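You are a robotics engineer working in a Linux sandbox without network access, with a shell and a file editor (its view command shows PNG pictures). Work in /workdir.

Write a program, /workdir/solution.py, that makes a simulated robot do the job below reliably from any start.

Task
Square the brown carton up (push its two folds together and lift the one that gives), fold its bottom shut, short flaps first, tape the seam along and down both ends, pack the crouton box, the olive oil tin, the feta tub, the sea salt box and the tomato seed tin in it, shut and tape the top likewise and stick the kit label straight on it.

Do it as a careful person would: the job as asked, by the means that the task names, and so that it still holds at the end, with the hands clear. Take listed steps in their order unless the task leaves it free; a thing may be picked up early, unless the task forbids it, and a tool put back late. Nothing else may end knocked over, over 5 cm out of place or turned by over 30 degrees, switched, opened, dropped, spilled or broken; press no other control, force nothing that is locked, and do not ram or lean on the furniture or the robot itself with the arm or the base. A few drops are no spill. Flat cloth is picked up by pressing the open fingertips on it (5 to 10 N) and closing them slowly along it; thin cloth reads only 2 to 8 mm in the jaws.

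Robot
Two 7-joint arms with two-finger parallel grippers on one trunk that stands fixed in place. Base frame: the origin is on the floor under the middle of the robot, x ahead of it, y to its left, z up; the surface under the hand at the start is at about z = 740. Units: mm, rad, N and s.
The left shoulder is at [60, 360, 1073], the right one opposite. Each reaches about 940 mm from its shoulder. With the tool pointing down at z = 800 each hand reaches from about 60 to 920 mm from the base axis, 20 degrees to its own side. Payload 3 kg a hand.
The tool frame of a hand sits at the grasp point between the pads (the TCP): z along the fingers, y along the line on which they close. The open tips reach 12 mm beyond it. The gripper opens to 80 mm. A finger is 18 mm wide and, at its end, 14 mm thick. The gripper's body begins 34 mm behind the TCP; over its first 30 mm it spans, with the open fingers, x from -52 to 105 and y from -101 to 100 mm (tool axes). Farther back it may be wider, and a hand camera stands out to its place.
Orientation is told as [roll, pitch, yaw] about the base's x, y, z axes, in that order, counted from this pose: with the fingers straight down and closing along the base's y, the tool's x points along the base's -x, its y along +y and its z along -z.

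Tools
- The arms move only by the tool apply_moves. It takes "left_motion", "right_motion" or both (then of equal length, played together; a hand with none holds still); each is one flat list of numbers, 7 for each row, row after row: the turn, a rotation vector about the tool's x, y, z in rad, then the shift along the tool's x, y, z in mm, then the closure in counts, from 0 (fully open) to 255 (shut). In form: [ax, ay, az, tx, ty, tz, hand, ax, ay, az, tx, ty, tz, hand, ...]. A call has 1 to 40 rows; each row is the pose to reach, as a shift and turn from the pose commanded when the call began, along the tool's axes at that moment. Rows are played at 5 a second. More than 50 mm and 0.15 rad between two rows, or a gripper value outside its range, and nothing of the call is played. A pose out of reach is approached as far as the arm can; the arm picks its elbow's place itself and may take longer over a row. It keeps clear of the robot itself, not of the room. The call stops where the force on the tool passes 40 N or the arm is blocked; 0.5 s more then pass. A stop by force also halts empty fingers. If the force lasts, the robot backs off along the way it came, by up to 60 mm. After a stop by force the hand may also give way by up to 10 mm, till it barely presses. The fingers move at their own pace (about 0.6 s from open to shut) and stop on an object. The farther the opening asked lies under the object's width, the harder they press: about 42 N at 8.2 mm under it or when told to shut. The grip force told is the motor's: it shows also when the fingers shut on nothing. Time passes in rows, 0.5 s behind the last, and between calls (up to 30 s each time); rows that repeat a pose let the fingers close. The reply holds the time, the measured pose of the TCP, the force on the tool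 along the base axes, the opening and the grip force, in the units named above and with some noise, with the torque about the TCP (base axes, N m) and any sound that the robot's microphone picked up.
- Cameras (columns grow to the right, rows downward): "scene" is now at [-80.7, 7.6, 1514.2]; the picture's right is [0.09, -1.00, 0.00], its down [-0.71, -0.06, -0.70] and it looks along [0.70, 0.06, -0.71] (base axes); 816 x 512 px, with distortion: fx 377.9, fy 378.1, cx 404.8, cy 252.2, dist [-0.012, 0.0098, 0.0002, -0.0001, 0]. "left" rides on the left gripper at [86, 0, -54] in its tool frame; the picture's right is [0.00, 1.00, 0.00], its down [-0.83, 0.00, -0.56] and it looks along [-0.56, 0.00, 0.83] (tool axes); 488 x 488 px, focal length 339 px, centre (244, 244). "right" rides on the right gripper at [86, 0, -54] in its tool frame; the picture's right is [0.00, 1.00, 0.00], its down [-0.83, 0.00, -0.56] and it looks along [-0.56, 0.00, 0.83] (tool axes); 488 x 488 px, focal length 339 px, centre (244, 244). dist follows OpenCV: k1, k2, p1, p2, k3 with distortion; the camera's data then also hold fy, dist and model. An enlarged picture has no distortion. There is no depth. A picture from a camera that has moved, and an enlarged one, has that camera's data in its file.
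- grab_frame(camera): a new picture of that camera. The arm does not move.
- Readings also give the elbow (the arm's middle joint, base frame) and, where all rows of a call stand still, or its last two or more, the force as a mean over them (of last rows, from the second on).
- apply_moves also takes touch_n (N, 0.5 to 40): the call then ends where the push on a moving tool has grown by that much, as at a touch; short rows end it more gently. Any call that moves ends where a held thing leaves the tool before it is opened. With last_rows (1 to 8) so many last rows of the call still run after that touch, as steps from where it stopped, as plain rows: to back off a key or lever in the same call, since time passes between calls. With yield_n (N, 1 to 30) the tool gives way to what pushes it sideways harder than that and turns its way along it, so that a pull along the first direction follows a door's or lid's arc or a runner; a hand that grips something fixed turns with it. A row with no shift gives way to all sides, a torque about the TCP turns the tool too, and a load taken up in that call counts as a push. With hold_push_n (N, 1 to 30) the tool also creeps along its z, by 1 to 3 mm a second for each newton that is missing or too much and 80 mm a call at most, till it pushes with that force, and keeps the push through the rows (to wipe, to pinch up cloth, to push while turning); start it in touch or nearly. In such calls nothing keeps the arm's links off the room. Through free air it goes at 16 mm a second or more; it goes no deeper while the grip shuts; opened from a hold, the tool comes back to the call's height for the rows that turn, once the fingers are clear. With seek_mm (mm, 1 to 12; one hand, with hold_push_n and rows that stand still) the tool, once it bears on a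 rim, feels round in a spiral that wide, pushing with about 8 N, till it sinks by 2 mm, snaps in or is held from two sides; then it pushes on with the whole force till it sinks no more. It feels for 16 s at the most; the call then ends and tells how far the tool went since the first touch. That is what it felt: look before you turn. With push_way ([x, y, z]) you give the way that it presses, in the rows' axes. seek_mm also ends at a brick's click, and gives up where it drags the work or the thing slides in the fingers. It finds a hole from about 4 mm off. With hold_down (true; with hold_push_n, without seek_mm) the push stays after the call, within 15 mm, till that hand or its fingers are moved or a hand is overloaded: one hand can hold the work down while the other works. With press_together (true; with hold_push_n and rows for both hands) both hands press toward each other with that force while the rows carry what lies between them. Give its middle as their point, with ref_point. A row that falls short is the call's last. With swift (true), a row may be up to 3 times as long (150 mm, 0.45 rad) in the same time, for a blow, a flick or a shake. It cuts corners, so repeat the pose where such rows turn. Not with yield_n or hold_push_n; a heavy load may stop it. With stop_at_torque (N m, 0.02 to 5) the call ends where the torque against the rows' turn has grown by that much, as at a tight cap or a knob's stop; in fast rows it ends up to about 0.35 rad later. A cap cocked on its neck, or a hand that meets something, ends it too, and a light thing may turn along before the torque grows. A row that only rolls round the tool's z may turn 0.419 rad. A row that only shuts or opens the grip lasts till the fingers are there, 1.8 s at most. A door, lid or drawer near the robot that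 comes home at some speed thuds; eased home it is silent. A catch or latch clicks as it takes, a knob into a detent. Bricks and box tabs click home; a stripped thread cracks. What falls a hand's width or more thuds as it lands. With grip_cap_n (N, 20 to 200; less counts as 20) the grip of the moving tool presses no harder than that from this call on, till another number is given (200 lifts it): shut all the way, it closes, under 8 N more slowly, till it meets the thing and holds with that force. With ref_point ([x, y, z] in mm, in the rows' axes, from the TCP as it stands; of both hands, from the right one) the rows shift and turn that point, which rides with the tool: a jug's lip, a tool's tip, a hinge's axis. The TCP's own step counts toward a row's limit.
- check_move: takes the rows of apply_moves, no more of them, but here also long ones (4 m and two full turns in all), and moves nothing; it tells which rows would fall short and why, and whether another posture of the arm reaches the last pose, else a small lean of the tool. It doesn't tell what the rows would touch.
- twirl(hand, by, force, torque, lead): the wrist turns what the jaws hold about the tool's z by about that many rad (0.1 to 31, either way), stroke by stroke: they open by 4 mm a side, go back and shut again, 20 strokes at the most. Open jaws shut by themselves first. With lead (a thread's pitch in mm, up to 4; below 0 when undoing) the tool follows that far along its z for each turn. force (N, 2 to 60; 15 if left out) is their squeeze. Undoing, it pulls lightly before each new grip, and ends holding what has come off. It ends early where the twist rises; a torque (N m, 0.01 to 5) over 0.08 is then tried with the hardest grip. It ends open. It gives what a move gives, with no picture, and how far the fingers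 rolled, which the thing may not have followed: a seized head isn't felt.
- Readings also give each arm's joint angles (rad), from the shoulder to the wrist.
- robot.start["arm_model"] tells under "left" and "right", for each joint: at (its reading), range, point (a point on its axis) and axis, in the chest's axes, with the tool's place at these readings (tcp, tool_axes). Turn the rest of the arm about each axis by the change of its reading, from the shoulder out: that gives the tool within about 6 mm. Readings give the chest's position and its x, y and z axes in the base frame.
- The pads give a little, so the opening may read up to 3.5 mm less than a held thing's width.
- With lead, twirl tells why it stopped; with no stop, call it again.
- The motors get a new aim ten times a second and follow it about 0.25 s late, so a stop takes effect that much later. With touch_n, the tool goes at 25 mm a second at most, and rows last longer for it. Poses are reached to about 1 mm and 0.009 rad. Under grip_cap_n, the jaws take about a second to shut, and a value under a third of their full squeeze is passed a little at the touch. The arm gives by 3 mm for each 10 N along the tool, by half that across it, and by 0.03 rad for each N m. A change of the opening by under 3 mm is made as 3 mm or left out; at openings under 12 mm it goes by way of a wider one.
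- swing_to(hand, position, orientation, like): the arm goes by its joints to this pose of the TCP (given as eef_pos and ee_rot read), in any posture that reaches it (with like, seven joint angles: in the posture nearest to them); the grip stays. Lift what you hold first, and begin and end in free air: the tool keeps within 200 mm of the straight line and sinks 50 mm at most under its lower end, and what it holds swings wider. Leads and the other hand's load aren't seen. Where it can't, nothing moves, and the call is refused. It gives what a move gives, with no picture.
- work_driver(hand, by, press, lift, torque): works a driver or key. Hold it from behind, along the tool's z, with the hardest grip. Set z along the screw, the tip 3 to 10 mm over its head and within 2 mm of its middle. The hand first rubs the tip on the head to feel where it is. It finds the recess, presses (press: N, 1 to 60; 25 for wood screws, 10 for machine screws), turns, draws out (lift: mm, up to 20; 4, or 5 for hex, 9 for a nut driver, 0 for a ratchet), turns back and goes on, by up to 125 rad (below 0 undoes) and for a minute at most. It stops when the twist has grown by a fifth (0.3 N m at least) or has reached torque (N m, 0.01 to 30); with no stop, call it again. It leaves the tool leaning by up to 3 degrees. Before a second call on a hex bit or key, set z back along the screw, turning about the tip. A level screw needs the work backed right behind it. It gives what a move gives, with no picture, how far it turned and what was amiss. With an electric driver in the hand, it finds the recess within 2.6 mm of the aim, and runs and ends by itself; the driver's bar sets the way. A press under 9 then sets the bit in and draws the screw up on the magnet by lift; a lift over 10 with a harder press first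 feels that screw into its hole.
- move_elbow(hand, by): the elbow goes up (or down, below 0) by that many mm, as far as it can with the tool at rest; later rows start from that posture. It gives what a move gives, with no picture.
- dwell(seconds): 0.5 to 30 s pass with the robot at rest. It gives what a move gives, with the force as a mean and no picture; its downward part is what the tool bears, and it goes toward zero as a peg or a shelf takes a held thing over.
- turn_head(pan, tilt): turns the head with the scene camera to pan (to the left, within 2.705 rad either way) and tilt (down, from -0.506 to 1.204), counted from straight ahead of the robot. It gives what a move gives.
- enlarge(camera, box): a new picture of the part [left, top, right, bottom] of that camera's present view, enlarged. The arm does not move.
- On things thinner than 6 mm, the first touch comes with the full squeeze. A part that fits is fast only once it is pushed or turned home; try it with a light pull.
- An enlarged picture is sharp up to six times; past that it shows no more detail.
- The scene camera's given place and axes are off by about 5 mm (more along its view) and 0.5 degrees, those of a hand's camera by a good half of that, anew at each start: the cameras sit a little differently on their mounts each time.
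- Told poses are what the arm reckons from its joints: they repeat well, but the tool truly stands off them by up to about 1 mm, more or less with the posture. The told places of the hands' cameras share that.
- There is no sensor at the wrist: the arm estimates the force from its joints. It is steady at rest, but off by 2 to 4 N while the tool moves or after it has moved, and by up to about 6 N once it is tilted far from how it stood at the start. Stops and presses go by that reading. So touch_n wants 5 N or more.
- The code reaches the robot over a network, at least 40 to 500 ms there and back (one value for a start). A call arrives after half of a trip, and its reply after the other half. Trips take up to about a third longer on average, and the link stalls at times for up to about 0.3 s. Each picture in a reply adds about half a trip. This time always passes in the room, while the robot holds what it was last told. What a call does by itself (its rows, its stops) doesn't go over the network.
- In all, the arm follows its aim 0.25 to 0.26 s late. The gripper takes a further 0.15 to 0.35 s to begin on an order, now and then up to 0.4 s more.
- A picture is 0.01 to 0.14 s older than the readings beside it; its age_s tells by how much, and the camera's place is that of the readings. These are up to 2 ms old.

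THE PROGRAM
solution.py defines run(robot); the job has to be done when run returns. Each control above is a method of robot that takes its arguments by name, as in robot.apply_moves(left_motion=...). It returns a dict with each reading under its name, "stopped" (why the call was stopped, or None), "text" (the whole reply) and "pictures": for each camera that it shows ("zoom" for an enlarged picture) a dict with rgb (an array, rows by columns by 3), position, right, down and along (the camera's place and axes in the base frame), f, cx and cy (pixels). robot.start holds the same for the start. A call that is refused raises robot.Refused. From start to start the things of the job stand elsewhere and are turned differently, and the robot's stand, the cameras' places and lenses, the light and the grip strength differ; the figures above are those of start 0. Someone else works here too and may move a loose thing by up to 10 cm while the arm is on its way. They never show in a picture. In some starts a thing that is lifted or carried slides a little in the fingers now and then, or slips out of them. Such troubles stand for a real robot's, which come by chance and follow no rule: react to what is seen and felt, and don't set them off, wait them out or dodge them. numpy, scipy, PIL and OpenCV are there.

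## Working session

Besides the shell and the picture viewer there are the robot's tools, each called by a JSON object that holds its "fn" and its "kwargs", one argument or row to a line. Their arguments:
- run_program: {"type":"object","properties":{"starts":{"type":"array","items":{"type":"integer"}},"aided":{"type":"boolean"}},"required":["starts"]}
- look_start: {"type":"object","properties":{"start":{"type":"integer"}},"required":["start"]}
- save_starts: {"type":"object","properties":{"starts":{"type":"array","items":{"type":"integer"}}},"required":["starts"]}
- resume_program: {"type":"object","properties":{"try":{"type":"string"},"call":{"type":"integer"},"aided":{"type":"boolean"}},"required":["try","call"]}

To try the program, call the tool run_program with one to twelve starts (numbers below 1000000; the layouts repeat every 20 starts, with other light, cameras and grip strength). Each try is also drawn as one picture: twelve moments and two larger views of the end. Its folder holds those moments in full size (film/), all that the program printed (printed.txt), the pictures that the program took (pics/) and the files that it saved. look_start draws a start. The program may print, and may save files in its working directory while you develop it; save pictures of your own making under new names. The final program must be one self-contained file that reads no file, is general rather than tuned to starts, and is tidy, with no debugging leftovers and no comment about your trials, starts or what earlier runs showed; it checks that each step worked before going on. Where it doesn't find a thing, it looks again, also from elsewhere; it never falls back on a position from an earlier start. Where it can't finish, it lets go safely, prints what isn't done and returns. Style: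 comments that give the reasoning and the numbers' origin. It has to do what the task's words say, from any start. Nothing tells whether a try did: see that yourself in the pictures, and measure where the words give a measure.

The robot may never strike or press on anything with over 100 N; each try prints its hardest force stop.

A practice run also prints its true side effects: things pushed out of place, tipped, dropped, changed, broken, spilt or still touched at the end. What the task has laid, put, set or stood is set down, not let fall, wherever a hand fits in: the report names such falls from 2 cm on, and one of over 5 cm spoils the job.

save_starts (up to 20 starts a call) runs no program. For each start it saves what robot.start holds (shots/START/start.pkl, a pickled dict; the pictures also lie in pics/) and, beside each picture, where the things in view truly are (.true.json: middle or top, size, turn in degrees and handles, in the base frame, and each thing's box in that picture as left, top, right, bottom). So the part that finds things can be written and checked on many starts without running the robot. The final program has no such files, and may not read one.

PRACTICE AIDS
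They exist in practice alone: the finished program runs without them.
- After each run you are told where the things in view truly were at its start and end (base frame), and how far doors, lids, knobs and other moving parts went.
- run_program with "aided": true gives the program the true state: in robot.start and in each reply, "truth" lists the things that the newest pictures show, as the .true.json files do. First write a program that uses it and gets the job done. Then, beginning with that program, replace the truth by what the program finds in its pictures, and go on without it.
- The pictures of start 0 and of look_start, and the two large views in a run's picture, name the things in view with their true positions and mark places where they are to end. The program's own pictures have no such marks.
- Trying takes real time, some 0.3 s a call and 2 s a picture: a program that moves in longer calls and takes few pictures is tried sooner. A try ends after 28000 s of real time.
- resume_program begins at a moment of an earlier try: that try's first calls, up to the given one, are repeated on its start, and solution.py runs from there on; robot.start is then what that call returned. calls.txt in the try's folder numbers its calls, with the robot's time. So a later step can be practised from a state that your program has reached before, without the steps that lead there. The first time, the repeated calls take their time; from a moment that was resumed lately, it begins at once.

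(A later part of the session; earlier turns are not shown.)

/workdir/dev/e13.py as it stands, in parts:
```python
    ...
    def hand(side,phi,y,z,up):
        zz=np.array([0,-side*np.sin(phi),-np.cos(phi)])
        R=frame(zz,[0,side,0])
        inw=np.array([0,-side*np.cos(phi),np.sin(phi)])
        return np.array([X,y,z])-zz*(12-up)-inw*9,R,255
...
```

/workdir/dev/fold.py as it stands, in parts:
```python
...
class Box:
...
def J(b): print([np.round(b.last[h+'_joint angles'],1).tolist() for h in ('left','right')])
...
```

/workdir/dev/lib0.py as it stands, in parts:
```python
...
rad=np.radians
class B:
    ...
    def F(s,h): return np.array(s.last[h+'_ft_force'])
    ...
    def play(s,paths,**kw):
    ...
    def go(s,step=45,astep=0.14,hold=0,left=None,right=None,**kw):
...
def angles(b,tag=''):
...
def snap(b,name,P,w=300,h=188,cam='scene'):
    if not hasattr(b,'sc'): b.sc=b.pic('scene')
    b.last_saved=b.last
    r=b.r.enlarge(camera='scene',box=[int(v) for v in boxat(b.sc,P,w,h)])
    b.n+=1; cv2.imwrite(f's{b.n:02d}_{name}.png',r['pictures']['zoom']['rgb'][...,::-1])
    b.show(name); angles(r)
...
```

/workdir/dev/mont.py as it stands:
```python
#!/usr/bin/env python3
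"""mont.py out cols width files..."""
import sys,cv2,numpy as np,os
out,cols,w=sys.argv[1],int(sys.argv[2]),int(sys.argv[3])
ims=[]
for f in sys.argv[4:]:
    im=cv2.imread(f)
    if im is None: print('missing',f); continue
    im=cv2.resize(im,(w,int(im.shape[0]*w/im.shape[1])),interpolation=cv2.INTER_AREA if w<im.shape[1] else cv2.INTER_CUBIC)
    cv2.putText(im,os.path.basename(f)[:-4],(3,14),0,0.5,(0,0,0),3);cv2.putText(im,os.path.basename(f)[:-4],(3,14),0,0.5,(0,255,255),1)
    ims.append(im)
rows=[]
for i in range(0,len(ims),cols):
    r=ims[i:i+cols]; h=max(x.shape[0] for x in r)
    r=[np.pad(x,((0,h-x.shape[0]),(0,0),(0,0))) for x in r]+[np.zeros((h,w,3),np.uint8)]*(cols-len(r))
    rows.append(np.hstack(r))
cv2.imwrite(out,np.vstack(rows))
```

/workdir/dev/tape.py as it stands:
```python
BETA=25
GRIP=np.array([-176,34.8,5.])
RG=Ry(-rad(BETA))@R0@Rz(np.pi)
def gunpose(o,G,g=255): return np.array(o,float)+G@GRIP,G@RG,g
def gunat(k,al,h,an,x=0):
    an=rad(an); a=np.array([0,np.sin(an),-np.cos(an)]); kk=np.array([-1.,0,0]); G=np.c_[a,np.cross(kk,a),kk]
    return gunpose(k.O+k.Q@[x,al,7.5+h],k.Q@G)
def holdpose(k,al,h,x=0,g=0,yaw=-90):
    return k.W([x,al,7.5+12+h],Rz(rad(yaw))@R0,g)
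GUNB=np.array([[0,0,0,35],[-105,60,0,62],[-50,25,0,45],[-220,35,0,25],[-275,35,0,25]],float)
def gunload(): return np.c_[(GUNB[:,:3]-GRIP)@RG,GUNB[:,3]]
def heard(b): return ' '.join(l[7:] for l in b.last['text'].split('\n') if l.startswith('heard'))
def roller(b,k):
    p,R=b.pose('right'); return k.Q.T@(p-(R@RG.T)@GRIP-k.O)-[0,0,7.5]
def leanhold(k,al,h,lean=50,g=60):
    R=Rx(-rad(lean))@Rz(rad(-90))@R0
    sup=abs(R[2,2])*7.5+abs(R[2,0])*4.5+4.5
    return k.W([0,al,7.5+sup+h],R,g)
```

{"fn": "resume_program", "kwargs": {
  "try": "runs/038_start4",
  "call": 92,
  "aided": true
}}

```text
start 4: the program ran to its end; ended at 193 s after 35 calls; force stops 0; side effects: kit carton back bottom is still touched; kit carton front bottom is still touched; kit gun is still touched; picture: runs/041_start4/film.png
truly, at the start (base frame, mm): crouton box middle [308.0, 208.0, 760.0], turned 171.0 degrees; brown carton inside top [374.0, 5.0, 828.0], turned -90.0 degrees; olive oil tin middle [323.0, 390.0, 756.0], turned 52.0 degrees; feta tub middle [449.0, 220.0, 758.0], turned -157.0 degrees; sea salt box middle [461.0, 337.0, 756.0], turned -136.0 degrees; tomato seed tin middle [303.0, -574.0, 751.0], turned -4.0 degrees; kit label middle [554.0, 250.0, 815.0], turned -90.0 degrees; leaflet middle [793.0, -110.0, 873.0], turned -90.0 degrees; brown carton back top flap middle [513.0, -165.0, 752.0], turned to 0.0 degrees (shut 90.0, open 0.0); label feeder middle [580.0, 250.0, 777.0], turned -90.0 degrees; brown carton back wall middle [419.0, -165.0, 752.0], turned to 178.0 degrees (shut 90.0, open 0.0); brown carton front top flap middle [513.0, 5.0, 742.0], turned to 0.0 degrees (shut 90.0, open 0.0); brown carton left top flap middle [509.0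, 40.0, 749.0], turned to 0.0 degrees (shut 90.0, open 0.0); brown carton left wall middle [419.0, 40.0, 749.0], turned to 2.0 degrees (shut 90.0, open 0.0); green tape gun middle [448.0, -406.0, 769.0], turned 2.0 degrees; brown carton back bottom flap middle [325.0, -165.0, 752.0], turned to 0.0 degrees (shut 90.0, open 0.0)
truly, at the end (base frame, mm): brown carton middle [393.0, -92.0, 876.0], turned -62.0 degrees; crouton box middle [307.0, 209.0, 760.0], turned 171.0 degrees; brown carton inside top [470.0, -51.0, 921.0], turned -62.0 degrees; olive oil tin middle [323.0, 390.0, 756.0], turned 52.0 degrees; feta tub middle [449.0, 220.0, 758.0], turned -157.0 degrees; sea salt box middle [461.0, 337.0, 756.0], turned -136.0 degrees; kit label middle [554.0, 250.0, 815.0], turned -90.0 degrees; brown carton left bottom flap middle [433.0, 18.0, 923.0], turned to 90.0 degrees (shut 90.0, open 0.0); green tape gun middle [549.0, -198.0, 1059.0], turned 118.0 degrees; brown carton left wall middle [412.0, 56.0, 876.0], turned to 89.9 degrees (shut 90.0, open 0.0); brown carton back bottom flap middle [508.0, -31.0, 927.0], turned to 90.3 degrees (shut 90.0, open 0.0); brown carton front bottom flap middle [431.0, -72.0, 927.0], turned to 90.3 degrees (shut 90.0, open 0.0); brown carton left top flap middle [412.0, 56.0, 786.0], turned to 0.0 degrees (shut 90.0, open 0.0); brown carton right bottom flap middle [507.0, -121.0, 923.0], turned to 90.0 degrees (shut 90.0, open 0.0); brown carton front top flap middle [394.0, -92.0, 783.0], turned to 0.5 degrees (shut 90.0, open 0.0); brown carton right wall middle [528.0, -159.0, 876.0], turned to 89.9 degrees (shut 90.0, open 0.0)
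truly, parts that move: brown carton back top flap turns from 90 (shut) to 0 (open) degrees: 0 at the start, 0 to 0 on the way, 0 at the end; brown carton back wall turns from 90 (shut) to 0 (open) degrees: 178 at the start, 90.1 to 178 on the way, 90.1 at the end; brown carton front top flap turns from 90 (shut) to 0 (open) degrees: 0 at the start, 0 to 0.7 on the way, 0.5 at the end; brown carton left top flap turns from 90 (shut) to 0 (open) degrees: 0 at the start, 0 to 0 on the way, 0 at the end; brown carton left wall turns from 90 (shut) to 0 (open) degrees: 2 at the start, 2 to 89.9 on the way, 89.9 at the end; brown carton back bottom flap turns from 90 (shut) to 0 (open) degrees: 0 at the start, 0 to 90.3 on the way, 90.3 at the end; brown carton left bottom flap turns from 90 (shut) to 0 (open) degrees: 89.7 at the start, 87.6 to 90 on the way, 90 at the end; brown carton front bottom flap turns from 90 (shut) to 0 (open) degrees: 88.7 at the start, 52.1 to 90.3 on the way, 90.3 at the end
held t 162.0 l:422 42 943 F -2 -2 27 o61 r:590 -285 1034 F 1 -1 -4 o22
     C 393 -92 876 y-62 t90; bbf=90; bw=90; fbf=90; ftf=1; lbf=90; lw=90; rbf=90
[ 1.06168784 -2.26336451 -4.        ]
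dn12 -99.0 12.0 F -0.8 -0.3 o 22.0 
dn10 -99.0 9.0 F 0.8 0.6 o 22.0 
dn8 -99.0 9.0 F 0.6 3.7 o 22.0 
dn6 -100.0 9.0 F 1.2 10.0 o 22.0 rip
roll -74.0 9.0 F 0.6 10.4 o 22.0 rip
roll t 171.1 l:422 42 943 F -2 -1 27 o61 r:480 -77 1112 F 3 -0 6 o22
     C 393 -92 876 y-62 t90; bbf=90; bw=90; fbf=90; ftf=1; lbf=90; lw=90; rbf=90
lift5 -64.0 11.0 F 0.2 -0.1 o 22.0 
lift10 -59.0 15.0 F 0.6 -0.4 o 22.0 
lift20 -50.0 26.0 F -0.5 0.9 o 22.0 
lift t 174.3 l:422 42 943 F -2 -1 26 o61 r:470 -59 1130 F 3 -2 -3 o22
     C 393 -92 876 y-62 t90; bbf=90; bw=90; fbf=90; ftf=1; lbf=90; lw=90; rbf=90
down -45.0 9.0 F 0.5 10.0 o 22.0 rip
roll -33.0 8.0 F -1.7 8.4 o 22.0 rip
roll2 t 177.7 l:422 42 943 F -2 -2 27 o61 r:461 -41 1112 F 5 -2 4 o22
     C 393 -92 876 y-62 t90; bbf=90; bw=90; fbf=90; ftf=1; lbf=90; lw=90; rw=90
an-20 -31.0 9.0 F 2.8 3.3 o 22.0 
an-15 -31.0 9.0 F 2.0 7.6 o 22.0 
an-10 -30.0 9.0 F -0.1 7.4 o 22.0 
an-5 -30.0 9.0 F -0.9 9.3 o 22.0 
an0 -29.0 9.0 F 0.6 10.1 o 22.0 
an5 -28.0 10.0 F 1.2 8.5 o 22.0 
an10 -28.0 10.0 F -1.4 9.5 o 22.0 
an15 -27.0 10.0 F 0.9 7.5 o 22.0 
an20 -27.0 10.0 F -0.5 8.1 o 22.0 
an25 -28.0 10.0 F -0.9 6.8 o 21.8 
an30 -29.0 11.0 F -0.3 11.5 o 22.0 
an35 -30.0 11.0 F -5.5 10.9 o 21.8 
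an40 -31.0 11.0 F -4.0 11.6 o 21.8 
an45 -31.0 15.0 F -7.3 24.7 o 21.8 
off -30.0 65.0 F -0.7 -1.6 o 22.0 
end t 193.1 l:422 42 943 F -2 -4 26 o61 r:550 -210 1095 F 3 -2 -6 o22
     C 393 -92 876 y-62 t90; bbf=90; bw=90; fbf=90; lbf=90; lw=90; rbf=90
```

```bash
cd /workdir; python dev/mont.py /tmp/m.png 2 700 runs/041_start4/s0*.png
```

```text
(no output)
```

View /tmp/m.png

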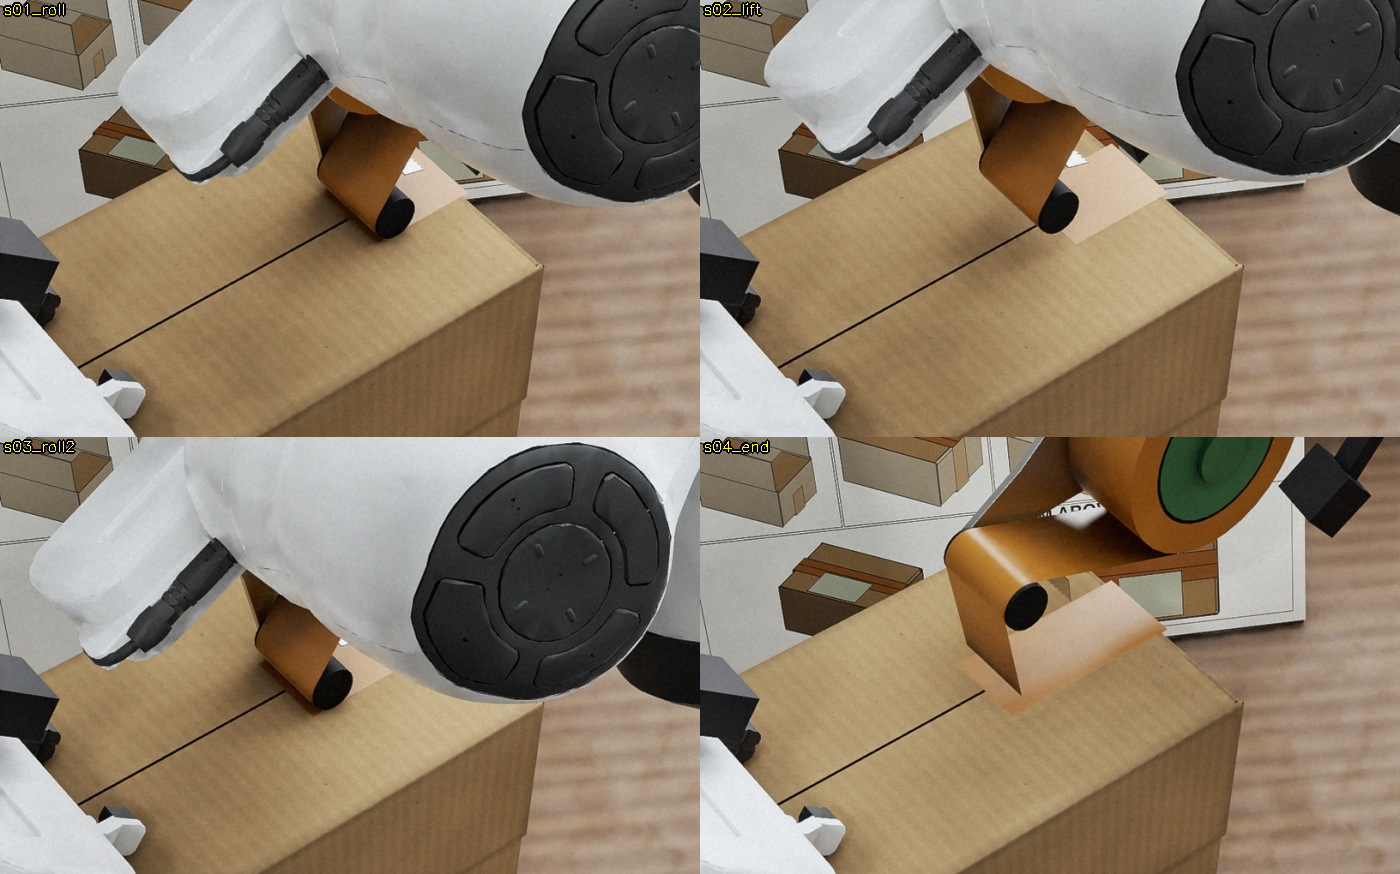

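```bash
cd /workdir; grep -n . runs/041_start4/calls.txt | sed -n '93,101p' | tr '\n' ';'; cat > dev/e25.py <<'E'
def run(robot):
    b=B(robot); b.g={'left':60,'right':255}
    k=Box((470,-51),28,922.5); C=[500,-100,930]
    def st(tag,P,**kw):
        b.play({'right':P+P[-1:]},**kw); print(tag,*np.round(roller(b,k)[1:]),'F',*np.round(k.Q.T@b.F('right')-F0,1)[1:],heard(b))
    F0=np.array([1,-2.3,-4])
    st('dn',[gunat(k,-110,h,-25) for h in (25,15,10,8,6)])
    al=-110
    for an in range(-25,36,10):
        st('an%d'%an,[gunat(k,al,7+max(an,0)/12,an)]+[gunat(k,al+d,7+max(an,0)/12,an) for d in (0,6,12,18)]); al+=18
        if 'snap' in heard(b): break
    st('off',[gunat(k,al,70,an)]); snap(b,'end',C,160,100)
E
cat dev/lib0.py dev/aik_lib.py dev/plan.py dev/fold.py dev/tape.py dev/e25.py > solution.py
```

```text
93:93 156.1 s apply_moves;94:94 158.8 s apply_moves;95:95 162.0 s apply_moves;96:96 163.2 s apply_moves;97:97 165.0 s apply_moves;98:98 166.0 s apply_moves;99:99 166.9 s apply_moves;100:100 167.9 s apply_moves;101:101 168.9 s apply_moves;
```

{"fn": "resume_program", "kwargs": {
  "try": "runs/041_start4",
  "call": 97,
  "aided": true
}}

```text
start 4: the program ran to its end; ended at 182 s after 11 calls; force stops 0; side effects: kit carton back bottom is still touched; kit carton front bottom is still touched; kit gun is still touched; picture: runs/042_start4/film.png
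truly, at the start (base frame, mm): crouton box middle [308.0, 208.0, 760.0], turned 171.0 degrees; brown carton inside top [374.0, 5.0, 828.0], turned -90.0 degrees; olive oil tin middle [323.0, 390.0, 756.0], turned 52.0 degrees; feta tub middle [449.0, 220.0, 758.0], turned -157.0 degrees; sea salt box middle [461.0, 337.0, 756.0], turned -136.0 degrees; tomato seed tin middle [303.0, -574.0, 751.0], turned -4.0 degrees; kit label middle [554.0, 250.0, 815.0], turned -90.0 degrees; leaflet middle [793.0, -110.0, 873.0], turned -90.0 degrees; brown carton back top flap middle [513.0, -165.0, 752.0], turned to 0.0 degrees (shut 90.0, open 0.0); label feeder middle [580.0, 250.0, 777.0], turned -90.0 degrees; brown carton back wall middle [419.0, -165.0, 752.0], turned to 178.0 degrees (shut 90.0, open 0.0); brown carton front top flap middle [513.0, 5.0, 742.0], turned to 0.0 degrees (shut 90.0, open 0.0); brown carton left top flap middle [509.0, 40.0, 749.0], turned to 0.0 degrees (shut 90.0, open 0.0); brown carton left wall middle [419.0, 40.0, 749.0], turned to 2.0 degrees (shut 90.0, open 0.0); green tape gun middle [448.0, -406.0, 769.0], turned 2.0 degrees; brown carton back bottom flap middle [325.0, -165.0, 752.0], turned to 0.0 degrees (shut 90.0, open 0.0)
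truly, at the end (base frame, mm): brown carton middle [394.0, -92.0, 876.0], turned -62.0 degrees; crouton box middle [307.0, 209.0, 760.0], turned 171.0 degrees; brown carton inside top [470.0, -51.0, 921.0], turned -62.0 degrees; olive oil tin middle [323.0, 390.0, 756.0], turned 52.0 degrees; feta tub middle [449.0, 220.0, 758.0], turned -157.0 degrees; sea salt box middle [461.0, 337.0, 756.0], turned -136.0 degrees; kit label middle [554.0, 250.0, 815.0], turned -90.0 degrees; brown carton left bottom flap middle [433.0, 18.0, 923.0], turned to 90.0 degrees (shut 90.0, open 0.0); green tape gun middle [520.0, -147.0, 1087.0], turned 118.0 degrees; brown carton left wall middle [413.0, 56.0, 876.0], turned to 89.9 degrees (shut 90.0, open 0.0); brown carton back bottom flap middle [509.0, -30.0, 927.0], turned to 90.3 degrees (shut 90.0, open 0.0); brown carton front bottom flap middle [432.0, -72.0, 927.0], turned to 90.3 degrees (shut 90.0, open 0.0); brown carton left top flap middle [413.0, 56.0, 786.0], turned to 0.0 degrees (shut 90.0, open 0.0); brown carton right bottom flap middle [508.0, -120.0, 923.0], turned to 90.0 degrees (shut 90.0, open 0.0); brown carton front top flap middle [394.0, -92.0, 783.0], turned to 0.2 degrees (shut 90.0, open 0.0); brown carton right wall middle [528.0, -158.0, 876.0], turned to 89.9 degrees (shut 90.0, open 0.0)
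truly, parts that move: brown carton back top flap turns from 90 (shut) to 0 (open) degrees: 0 at the start, 0 to 0 on the way, 0 at the end; brown carton back wall turns from 90 (shut) to 0 (open) degrees: 178 at the start, 90.1 to 178 on the way, 90.1 at the end; brown carton front top flap turns from 90 (shut) to 0 (open) degrees: 0 at the start, 0 to 0.7 on the way, 0.2 at the end; brown carton left top flap turns from 90 (shut) to 0 (open) degrees: 0 at the start, 0 to 0 on the way, 0 at the end; brown carton left wall turns from 90 (shut) to 0 (open) degrees: 2 at the start, 2 to 89.9 on the way, 89.9 at the end; brown carton back bottom flap turns from 90 (shut) to 0 (open) degrees: 0 at the start, 0 to 90.3 on the way, 90.3 at the end; brown carton left bottom flap turns from 90 (shut) to 0 (open) degrees: 89.7 at the start, 87.6 to 90 on the way, 90 at the end; brown carton front bottom flap turns from 90 (shut) to 0 (open) degrees: 88.7 at the start, 52.1 to 90.3 on the way, 90.3 at the end
dn -110.0 9.0 F 0.3 8.4 rip
an-25 -94.0 9.0 F 0.2 5.8 rip
an-15 -77.0 9.0 F -2.6 9.8 rip
an-5 -58.0 9.0 F -0.7 10.3 rip
an5 -39.0 9.0 F -0.2 8.7 
an15 -19.0 10.0 F -2.1 4.9 rip
an25 -7.0 10.0 F -5.3 9.2 rip
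an35 13.0 11.0 F -5.7 7.2 rip
off 16.0 69.0 F -0.7 0.3 
end t 181.8 l:422 42 943 F -2 -2 27 o61 r:518 -153 1124 F 1 -3 -4 o22
     C 394 -92 876 y-62 t90; bbf=90; bw=90; fbf=90; lbf=90; lw=90; rbf=90
```

```bash
cd /workdir; cat > dev/e25.py <<'E'
def run(robot):
    b=B(robot); b.g={'left':60,'right':255}
    k=Box((470,-51),28,922.5); C=[500,-100,930]
    def st(tag,P,**kw):
        b.play({'right':P+P[-1:]},**kw); print(tag,*np.round(roller(b,k)[1:]),'F',*np.round(k.Q.T@b.F('right')-F0,1)[1:],'o',b.last['right_opening'],heard(b))
    F0=np.array([1,-2.3,-4]); an=5
    b.go(right=gunat(k,-165,30,an)); b.go(right=gunat(k,-160,-45,an))
    st('in',[gunat(k,al,-45,an) for al in (-145,-140,-136,-133)])
    for al in (-131,-129,-127,-125):
        st('p%d'%al,[gunat(k,al,-45,an)])
        if heard(b): break
    a0=al+1
    for h in (-30,-15,-5): st('h%d'%h,[gunat(k,a0,h-d,an) for d in (10,5,0)])
    for t in (20,45,70,90):
        w=np.array([-np.cos(rad(t)),np.sin(rad(t))])
        st('c%d'%t,[gunat(k,-123.5+12*w[0]+(a0+135.5)*(-w[0]),-3+12*w[1]-2.5*w[1],an)])
    st('top',[gunat(k,al,6.5,an) for al in np.arange(-120,-89,6)])
    st('off',[gunat(k,-90,70,an)]); snap(b,'end',C,160,100)
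E
cat dev/lib0.py dev/aik_lib.py dev/plan.py dev/fold.py dev/tape.py dev/e25.py > solution.py
```

```text
(no output)
```

{"fn": "resume_program", "kwargs": {
  "try": "runs/041_start4",
  "call": 97,
  "aided": true
}}

```text
start 4: the program ran to its end; ended at 186 s after 17 calls; force stops 0; side effects: kit carton back bottom is still touched; kit carton front bottom is still touched; kit gun is still touched; picture: runs/043_start4/film.png
truly, at the start (base frame, mm): crouton box middle [308.0, 208.0, 760.0], turned 171.0 degrees; brown carton inside top [374.0, 5.0, 828.0], turned -90.0 degrees; olive oil tin middle [323.0, 390.0, 756.0], turned 52.0 degrees; feta tub middle [449.0, 220.0, 758.0], turned -157.0 degrees; sea salt box middle [461.0, 337.0, 756.0], turned -136.0 degrees; tomato seed tin middle [303.0, -574.0, 751.0], turned -4.0 degrees; kit label middle [554.0, 250.0, 815.0], turned -90.0 degrees; leaflet middle [793.0, -110.0, 873.0], turned -90.0 degrees; brown carton back top flap middle [513.0, -165.0, 752.0], turned to 0.0 degrees (shut 90.0, open 0.0); label feeder middle [580.0, 250.0, 777.0], turned -90.0 degrees; brown carton back wall middle [419.0, -165.0, 752.0], turned to 178.0 degrees (shut 90.0, open 0.0); brown carton front top flap middle [513.0, 5.0, 742.0], turned to 0.0 degrees (shut 90.0, open 0.0); brown carton left top flap middle [509.0, 40.0, 749.0], turned to 0.0 degrees (shut 90.0, open 0.0); brown carton left wall middle [419.0, 40.0, 749.0], turned to 2.0 degrees (shut 90.0, open 0.0); green tape gun middle [448.0, -406.0, 769.0], turned 2.0 degrees; brown carton back bottom flap middle [325.0, -165.0, 752.0], turned to 0.0 degrees (shut 90.0, open 0.0)
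truly, at the end (base frame, mm): brown carton middle [393.0, -92.0, 876.0], turned -62.0 degrees; crouton box middle [307.0, 209.0, 760.0], turned 171.0 degrees; brown carton inside top [469.0, -51.0, 921.0], turned -62.0 degrees; olive oil tin middle [323.0, 390.0, 756.0], turned 52.0 degrees; feta tub middle [449.0, 220.0, 758.0], turned -157.0 degrees; sea salt box middle [461.0, 337.0, 756.0], turned -136.0 degrees; kit label middle [554.0, 250.0, 815.0], turned -90.0 degrees; brown carton left bottom flap middle [432.0, 18.0, 923.0], turned to 90.0 degrees (shut 90.0, open 0.0); green tape gun middle [542.0, -188.0, 1137.0], turned 115.0 degrees; brown carton left wall middle [412.0, 56.0, 876.0], turned to 89.9 degrees (shut 90.0, open 0.0); brown carton back bottom flap middle [508.0, -31.0, 927.0], turned to 90.3 degrees (shut 90.0, open 0.0); brown carton front bottom flap middle [431.0, -72.0, 927.0], turned to 90.3 degrees (shut 90.0, open 0.0); brown carton back wall middle [546.0, -10.0, 876.0], turned to 90.1 degrees (shut 90.0, open 0.0); brown carton left top flap middle [412.0, 56.0, 786.0], turned to 0.0 degrees (shut 90.0, open 0.0); brown carton right bottom flap middle [507.0, -121.0, 923.0], turned to 90.0 degrees (shut 90.0, open 0.0); brown carton front top flap middle [394.0, -92.0, 783.0], turned to 0.7 degrees (shut 90.0, open 0.0)
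truly, parts that move: brown carton back top flap turns from 90 (shut) to 0 (open) degrees: 0 at the start, 0 to 0 on the way, 0 at the end; brown carton back wall turns from 90 (shut) to 0 (open) degrees: 178 at the start, 90.1 to 178 on the way, 90.1 at the end; brown carton front top flap turns from 90 (shut) to 0 (open) degrees: 0 at the start, 0 to 0.7 on the way, 0.7 at the end; brown carton left top flap turns from 90 (shut) to 0 (open) degrees: 0 at the start, 0 to 0 on the way, 0 at the end; brown carton left wall turns from 90 (shut) to 0 (open) degrees: 2 at the start, 2 to 89.9 on the way, 89.9 at the end; brown carton back bottom flap turns from 90 (shut) to 0 (open) degrees: 0 at the start, 0 to 90.3 on the way, 90.3 at the end; brown carton left bottom flap turns from 90 (shut) to 0 (open) degrees: 90 at the start, 90 to 90 on the way, 90 at the end; brown carton front bottom flap turns from 90 (shut) to 0 (open) degrees: 90.3 at the start, 90.3 to 90.3 on the way, 90.3 at the end
in -134.0 -44.0 F -0.7 0.5 o 22.0 
p-131 -134.0 -45.0 F -1.1 1.0 o 22.0 
p-129 -134.0 -45.0 F -2.5 -1.4 o 22.0 
p-127 -134.0 -46.0 F -3.7 -0.2 o 22.0 rip
h-30 -132.0 -30.0 F -2.2 -0.7 o 22.0 rip
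h-15 -131.0 -15.0 F -3.0 -1.4 o 22.0 
h-5 -132.0 -5.0 F -1.2 -0.1 o 22.0 
c20 -130.0 1.0 F -0.6 2.0 o 22.0 rip
c45 -126.0 4.0 F 1.1 -0.3 o 22.0 
c70 -125.0 7.0 F -0.4 0.6 o 22.0 
c90 -125.0 7.0 F -0.3 0.8 o 22.0 
top -90.0 9.0 F 0.5 9.1 o 22.0 rip
off -91.0 70.0 F 0.4 0.5 o 22.0 
end t 185.3 l:422 41 943 F -2 -3 26 o61 r:532 -178 1172 F 3 -0 -4 o22
     C 393 -92 876 y-62 t90; bbf=90; bw=90; fbf=90; ftf=1; lbf=90; lw=90; rbf=90
```

View /workdir/runs/043_start4/s01_end.png

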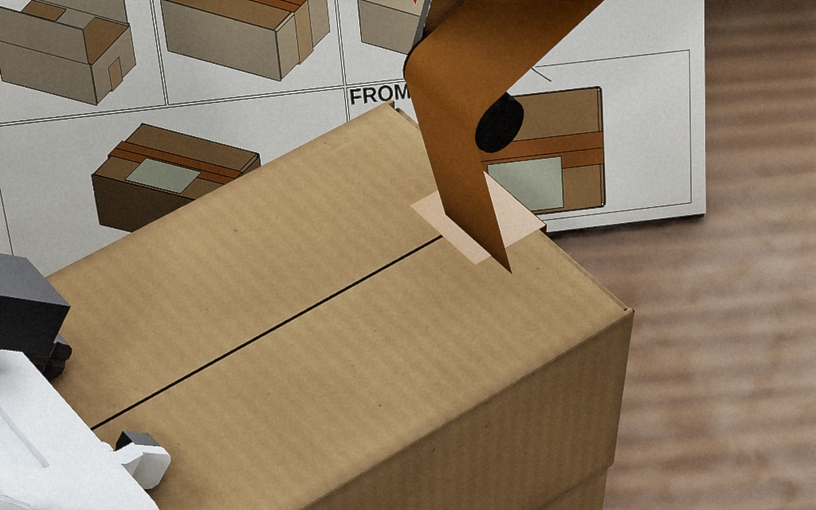

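```bash
cd /workdir; tail -2 runs/043_start4/calls.txt| tr '\n' ';'
cat > dev/e26.py <<'E'
def run(robot):
    b=B(robot); b.g={'left':60,'right':255}
    k=Box((469.5,-51),28,922.5); C=[450,0,930]
    def st(tag,P,**kw):
        b.play({'right':P+P[-1:]},**kw); print(tag,*np.round(roller(b,k)[1:]),'F',*np.round(k.Q.T@b.F('right')-F0,1)[1:],'o',b.last['right_opening'],heard(b))
    F0=np.array([1,-2.3,-4]); X=8
    g=lambda al,h,an:gunat(k,al,h,an,X)
    st('dn',[g(-85,h,5) for h in (40,20,12,9,6.5)])
    st('top',[g(al,6.5,5) for al in np.arange(-80,-19,10)])
    b.go(left=leanhold(k,105,40),step=6); b.go(left=leanhold(k,260,160)); b.go(left=leanhold(k,400,200)); angles(b.last,'left gone')
    st('top',[g(al,6.5,5) for al in np.arange(-10,111,10)]); snap(b,'end',C,160,100)
    st('edge',[g(al,7,5) for al in (115,120,125)]); 
    st('over',[g(al,8,5) for al in (135,145,155,165)]); snap(b,'over',C,160,100)
    for an in (12,20,28,35):
        st('an%d'%an,[g(165,8,an)])
        if 'snap' in heard(b): break
    else:
        for h in (3,-2,-7):
            st('h%d'%h,[g(165,h,an)])
            if 'snap' in heard(b): break
    st('off',[g(175,50,20)]); snap(b,'end',C,160,100); J(b)
E
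cat dev/lib0.py dev/aik_lib.py dev/plan.py dev/fold.py dev/tape.py dev/e26.py > solution.py
```

```text
113 185.4 s grab_frame;114 185.5 s enlarge;
```

{"fn": "resume_program", "kwargs": {
  "try": "runs/043_start4",
  "call": 114,
  "aided": true
}}

```text
start 4: the program ran to its end; ended at 211 s after 20 calls; force stops 0; side effects: kit gun is still touched; picture: runs/044_start4/film.png
truly, at the start (base frame, mm): crouton box middle [308.0, 208.0, 760.0], turned 171.0 degrees; brown carton inside top [374.0, 5.0, 828.0], turned -90.0 degrees; olive oil tin middle [323.0, 390.0, 756.0], turned 52.0 degrees; feta tub middle [449.0, 220.0, 758.0], turned -157.0 degrees; sea salt box middle [461.0, 337.0, 756.0], turned -136.0 degrees; tomato seed tin middle [303.0, -574.0, 751.0], turned -4.0 degrees; kit label middle [554.0, 250.0, 815.0], turned -90.0 degrees; leaflet middle [793.0, -110.0, 873.0], turned -90.0 degrees; brown carton back top flap middle [513.0, -165.0, 752.0], turned to 0.0 degrees (shut 90.0, open 0.0); label feeder middle [580.0, 250.0, 777.0], turned -90.0 degrees; brown carton back wall middle [419.0, -165.0, 752.0], turned to 178.0 degrees (shut 90.0, open 0.0); brown carton front top flap middle [513.0, 5.0, 742.0], turned to 0.0 degrees (shut 90.0, open 0.0); brown carton left top flap middle [509.0, 40.0, 749.0], turned to 0.0 degrees (shut 90.0, open 0.0); brown carton left wall middle [419.0, 40.0, 749.0], turned to 2.0 degrees (shut 90.0, open 0.0); green tape gun middle [448.0, -406.0, 769.0], turned 2.0 degrees; brown carton back bottom flap middle [325.0, -165.0, 752.0], turned to 0.0 degrees (shut 90.0, open 0.0)
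truly, at the end (base frame, mm): brown carton middle [393.0, -93.0, 876.0], turned -62.0 degrees; crouton box middle [307.0, 209.0, 760.0], turned 171.0 degrees; brown carton inside top [469.0, -52.0, 921.0], turned -62.0 degrees; olive oil tin middle [323.0, 390.0, 756.0], turned 52.0 degrees; feta tub middle [449.0, 220.0, 758.0], turned -157.0 degrees; sea salt box middle [461.0, 337.0, 756.0], turned -136.0 degrees; kit label middle [554.0, 250.0, 815.0], turned -90.0 degrees; green tape gun middle [440.0, 21.0, 1097.0], turned 117.0 degrees; brown carton left bottom flap middle [432.0, 18.0, 923.0], turned to 90.0 degrees (shut 90.0, open 0.0); brown carton back bottom flap middle [508.0, -31.0, 927.0], turned to 90.3 degrees (shut 90.0, open 0.0); brown carton front bottom flap middle [431.0, -72.0, 927.0], turned to 90.3 degrees (shut 90.0, open 0.0); brown carton left wall middle [412.0, 56.0, 876.0], turned to 89.9 degrees (shut 90.0, open 0.0); brown carton right bottom flap middle [507.0, -121.0, 923.0], turned to 90.0 degrees (shut 90.0, open 0.0); brown carton right wall middle [527.0, -159.0, 876.0], turned to 89.9 degrees (shut 90.0, open 0.0); brown carton left top flap middle [412.0, 56.0, 787.0], turned to 0.0 degrees (shut 90.0, open 0.0); brown carton front top flap middle [393.0, -92.0, 783.0], turned to 0.9 degrees (shut 90.0, open 0.0)
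truly, parts that move: brown carton back top flap turns from 90 (shut) to 0 (open) degrees: 0 at the start, 0 to 0 on the way, 0 at the end; brown carton back wall turns from 90 (shut) to 0 (open) degrees: 178 at the start, 90.1 to 178 on the way, 90.1 at the end; brown carton front top flap turns from 90 (shut) to 0 (open) degrees: 0 at the start, 0 to 0.9 on the way, 0.9 at the end; brown carton left top flap turns from 90 (shut) to 0 (open) degrees: 0 at the start, 0 to 0 on the way, 0 at the end; brown carton left wall turns from 90 (shut) to 0 (open) degrees: 2 at the start, 2 to 89.9 on the way, 89.9 at the end; brown carton back bottom flap turns from 90 (shut) to 0 (open) degrees: 0 at the start, 0 to 90.3 on the way, 90.3 at the end; brown carton left bottom flap turns from 90 (shut) to 0 (open) degrees: 90 at the start, 90 to 90 on the way, 90 at the end; brown carton front bottom flap turns from 90 (shut) to 0 (open) degrees: 90.3 at the start, 90.3 to 90.3 on the way, 90.3 at the end
dn -83.0 9.0 F 1.1 9.5 o 22.0 
top -19.0 9.0 F -0.1 10.8 o 22.0 rip
    left gone C 393 -93 876 y-62 t90; bbf=90; bw=90; fbf=90; ftf=1; lbf=90; lw=90; rbf=90; rw=90
top 112.0 9.0 F -0.6 9.9 o 22.0 rip, rip
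end t 198.3 l:283 301 1139 F -2 -3 2 o61 r:444 4 1111 F 6 -0 6 o22
     C 393 -92 876 y-62 t90; bbf=90; bw=90; fbf=90; ftf=1; lbf=90; lw=90; rbf=90; rw=90
edge 125.0 7.0 F -0.9 3.9 o 22.0 
over 165.0 7.0 F 0.5 -1.3 o 22.0 
over t 201.5 l:283 301 1139 F -2 -3 1 o61 r:419 52 1110 F 4 0 -5 o22
     C 393 -92 876 y-62 t90; bbf=90; fbf=90; ftf=1; lbf=90; lw=90
an12 164.0 7.0 F 1.0 2.1 o 22.0 
an20 165.0 7.0 F 1.7 1.2 o 22.0 
an28 164.0 7.0 F 0.1 0.1 o 22.0 
an35 165.0 7.0 F 0.2 -0.3 o 22.0 
h3 165.0 3.0 F -1.1 0.6 o 22.0 
h-2 165.0 1.0 F -0.3 10.2 o 21.8 
h-7 165.0 2.0 F -0.0 24.0 o 21.8 
off 176.0 51.0 F 0.5 1.9 o 22.0 
end t 210.4 l:283 301 1138 F -2 -2 1 o61 r:433 23 1134 F 3 -0 -2 o22
     C 393 -93 876 y-62 t90; bbf=90; fbf=90; ftf=1; lbf=90; lw=90; rbf=90; rw=90
[[-0.8, -1.5, 0.2, 3.0, 1.0, 1.8, -1.7], [-0.9, 1.3, 1.9, 2.6, -2.3, 1.1, 1.8]]
```

```bash
cd /workdir; python dev/mont.py /tmp/m.png 2 700 runs/044_start4/s0*.png
```

```text
(no output)
```

View /tmp/m.png

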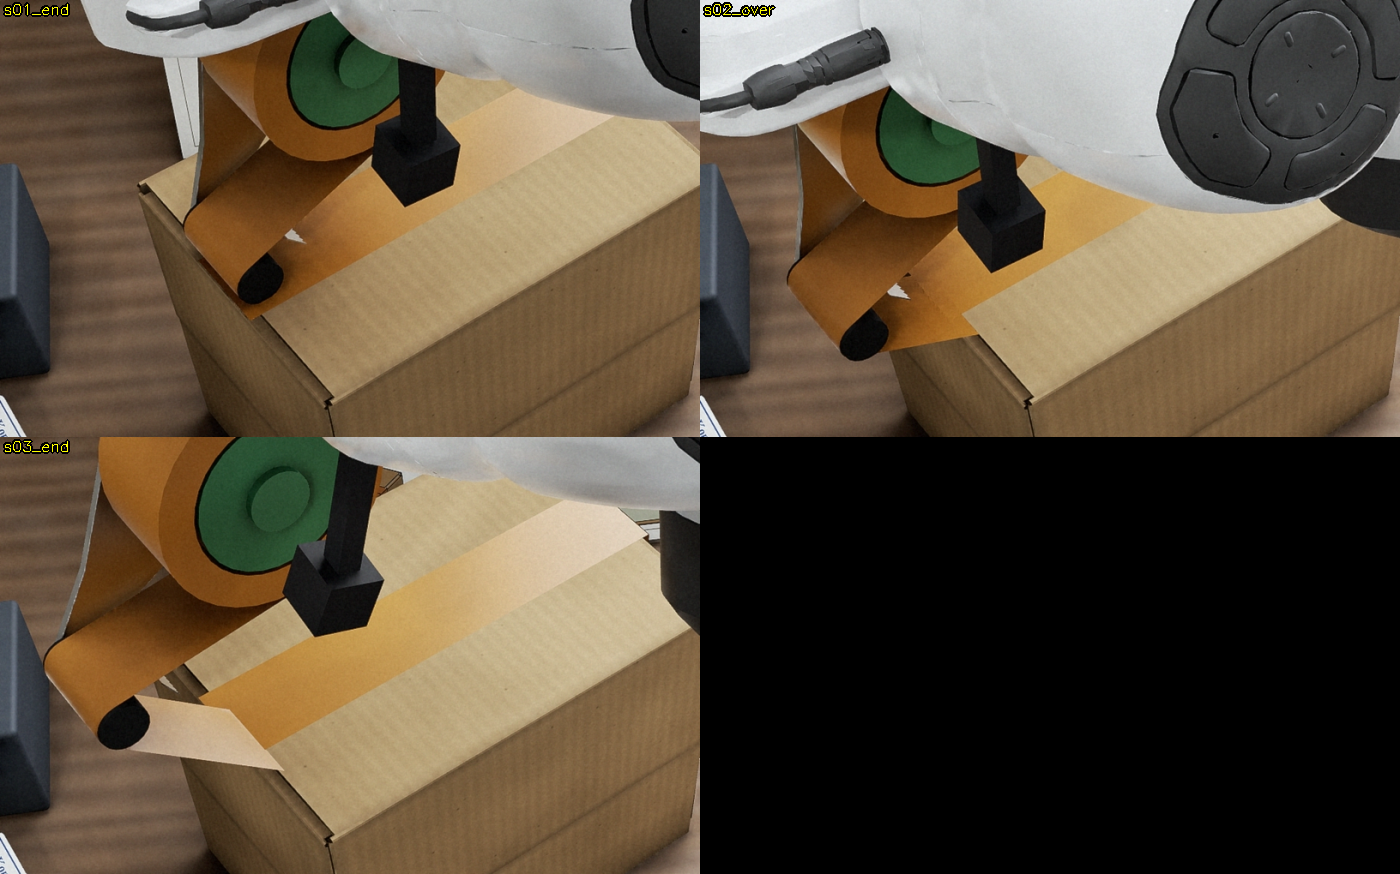

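```bash
cd /workdir; tail -1 runs/044_start4/calls.txt; cat > dev/e27.py <<'E'
def run(robot):
    b=B(robot); b.g={'left':60,'right':255}
    k=Box((469,-52),28,922.5); C=[420,50,920]
    def st(tag,P,**kw):
        b.play({'right':P+P[-1:]},**kw); print(tag,*np.round(roller(b,k)[1:]),'F',*np.round(k.Q.T@b.F('right')-F0,1)[1:],'o',b.last['right_opening'],heard(b))
    F0=np.array([1,-2.3,-4]); X=8
    g=lambda al,h,an:gunat(k,al,h-3,an,X)
    L=70; an=0
    def sp(d):
        d=rad(d); return g(123.5+L*np.cos(d)+12*np.sin(d),-L*np.sin(d)+12*np.cos(d),an)
    st('out',[sp(0)])
    for d in (15,25,32,38,44,50,56):
        st('d%d'%d,[sp(d)])
        if 'snap' in heard(b): break
    snap(b,'cut',C,160,100)
    st('off',[g(210,-30,an),g(210,60,an),g(100,90,an)]); snap(b,'end',C,160,100); J(b)
E
cat dev/lib0.py dev/aik_lib.py dev/plan.py dev/fold.py dev/tape.py dev/e27.py > solution.py
```

```text
134 210.5 s enlarge
```

{"fn": "resume_program", "kwargs": {
  "try": "runs/044_start4",
  "call": 134,
  "aided": true
}}

```text
start 4: the program ran to its end; ended at 221 s after 12 calls; force stops 0; side effects: kit gun is still touched; picture: runs/045_start4/film.png
truly, at the start (base frame, mm): crouton box middle [308.0, 208.0, 760.0], turned 171.0 degrees; brown carton inside top [374.0, 5.0, 828.0], turned -90.0 degrees; olive oil tin middle [323.0, 390.0, 756.0], turned 52.0 degrees; feta tub middle [449.0, 220.0, 758.0], turned -157.0 degrees; sea salt box middle [461.0, 337.0, 756.0], turned -136.0 degrees; tomato seed tin middle [303.0, -574.0, 751.0], turned -4.0 degrees; kit label middle [554.0, 250.0, 815.0], turned -90.0 degrees; leaflet middle [793.0, -110.0, 873.0], turned -90.0 degrees; brown carton back top flap middle [513.0, -165.0,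 752.0], turned to 0.0 degrees (shut 90.0, open 0.0); label feeder middle [580.0, 250.0, 777.0], turned -90.0 degrees; brown carton back wall middle [419.0, -165.0, 752.0], turned to 178.0 degrees (shut 90.0, open 0.0); brown carton front top flap middle [513.0, 5.0, 742.0], turned to 0.0 degrees (shut 90.0, open 0.0); brown carton left top flap middle [509.0, 40.0, 749.0], turned to 0.0 degrees (shut 90.0, open 0.0); brown carton left wall middle [419.0, 40.0, 749.0], turned to 2.0 degrees (shut 90.0, open 0.0); green tape gun middle [448.0, -406.0, 769.0], turned 2.0 degrees; brown carton back bottom flap middle [325.0, -165.0, 752.0], turned to 0.0 degrees (shut 90.0, open 0.0)
truly, at the end (base frame, mm): brown carton middle [404.0, -114.0, 876.0], turned -62.0 degrees; crouton box middle [307.0, 209.0, 760.0], turned 171.0 degrees; brown carton inside top [481.0, -74.0, 921.0], turned -62.0 degrees; olive oil tin middle [323.0, 390.0, 756.0], turned 52.0 degrees; feta tub middle [449.0, 220.0, 758.0], turned -157.0 degrees; sea salt box middle [461.0, 337.0, 756.0], turned -136.0 degrees; kit label middle [554.0, 250.0, 815.0], turned -90.0 degrees; green tape gun middle [454.0, -6.0, 1160.0], turned -28.0 degrees; brown carton left bottom flap middle [444.0, -4.0, 923.0], turned to 90.0 degrees (shut 90.0, open 0.0); brown carton back bottom flap middle [519.0, -54.0, 927.0], turned to 90.3 degrees (shut 90.0, open 0.0); brown carton front bottom flap middle [442.0, -94.0, 927.0], turned to 90.3 degrees (shut 90.0, open 0.0); brown carton left wall middle [424.0, 34.0, 876.0], turned to 89.9 degrees (shut 90.0, open 0.0); brown carton right bottom flap middle [518.0, -143.0, 923.0], turned to 90.0 degrees (shut 90.0, open 0.0); brown carton back wall middle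 [558.0, -33.0, 876.0], turned to 90.1 degrees (shut 90.0, open 0.0); brown carton left top flap middle [424.0, 34.0, 787.0], turned to 0.0 degrees (shut 90.0, open 0.0); brown carton front top flap middle [405.0, -114.0, 783.0], turned to 1.0 degrees (shut 90.0, open 0.0)
truly, parts that move: brown carton back top flap turns from 90 (shut) to 0 (open) degrees: 0 at the start, 0 to 0 on the way, 0 at the end; brown carton back wall turns from 90 (shut) to 0 (open) degrees: 178 at the start, 90.1 to 178 on the way, 90.1 at the end; brown carton front top flap turns from 90 (shut) to 0 (open) degrees: 0 at the start, 0 to 1 on the way, 1 at the end; brown carton left top flap turns from 90 (shut) to 0 (open) degrees: 0 at the start, 0 to 0 on the way, 0 at the end; brown carton left wall turns from 90 (shut) to 0 (open) degrees: 2 at the start, 2 to 89.9 on the way, 89.9 at the end; brown carton back bottom flap turns from 90 (shut) to 0 (open) degrees: 0 at the start, 0 to 90.3 on the way, 90.3 at the end; brown carton left bottom flap turns from 90 (shut) to 0 (open) degrees: 90 at the start, 90 to 90 on the way, 90 at the end; brown carton front bottom flap turns from 90 (shut) to 0 (open) degrees: 90.3 at the start, 90.3 to 90.3 on the way, 90.3 at the end
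out 194.0 9.0 F 1.8 0.9 o 22.0 
d15 194.0 -10.0 F 1.4 0.2 o 22.0 
d25 192.0 -23.0 F 3.0 0.5 o 22.0 
d32 189.0 -31.0 F -0.2 -0.9 o 22.0 
d38 186.0 -37.0 F 0.4 -0.1 o 22.0 
d44 182.0 -44.0 F 3.5 0.3 o 22.0 
d50 179.0 -46.0 F 5.0 7.5 o 22.0 
d56 171.0 -55.0 F 0.1 1.5 o 22.0 
cut t 219.0 l:283 301 1138 F -1 -3 2 o61 r:407 71 1051 F 2 -1 -2 o22
     C 404 -114 876 y-62 t90; bbf=90; fbf=90; ftf=1; lbf=90; lw=90
off 99.0 87.0 F 2.4 0.4 o 22.0 snap
end t 221.2 l:283 300 1138 F -1 -2 2 o61 r:441 7 1193 F 1 1 -4 o22
     C 404 -114 876 y-62 t90; bbf=90; bw=90; fbf=90; ftf=1; lbf=90; lw=90
[[-0.8, -1.5, 0.2, 3.0, 1.0, 1.8, -1.7], [-1.0, 1.2, 2.1, 2.5, -2.1, 1.2, 1.4]]
```

```bash
cd /workdir; python dev/mont.py /tmp/m.png 2 700 runs/045_start4/s0*.png
```

```text
(no output)
```

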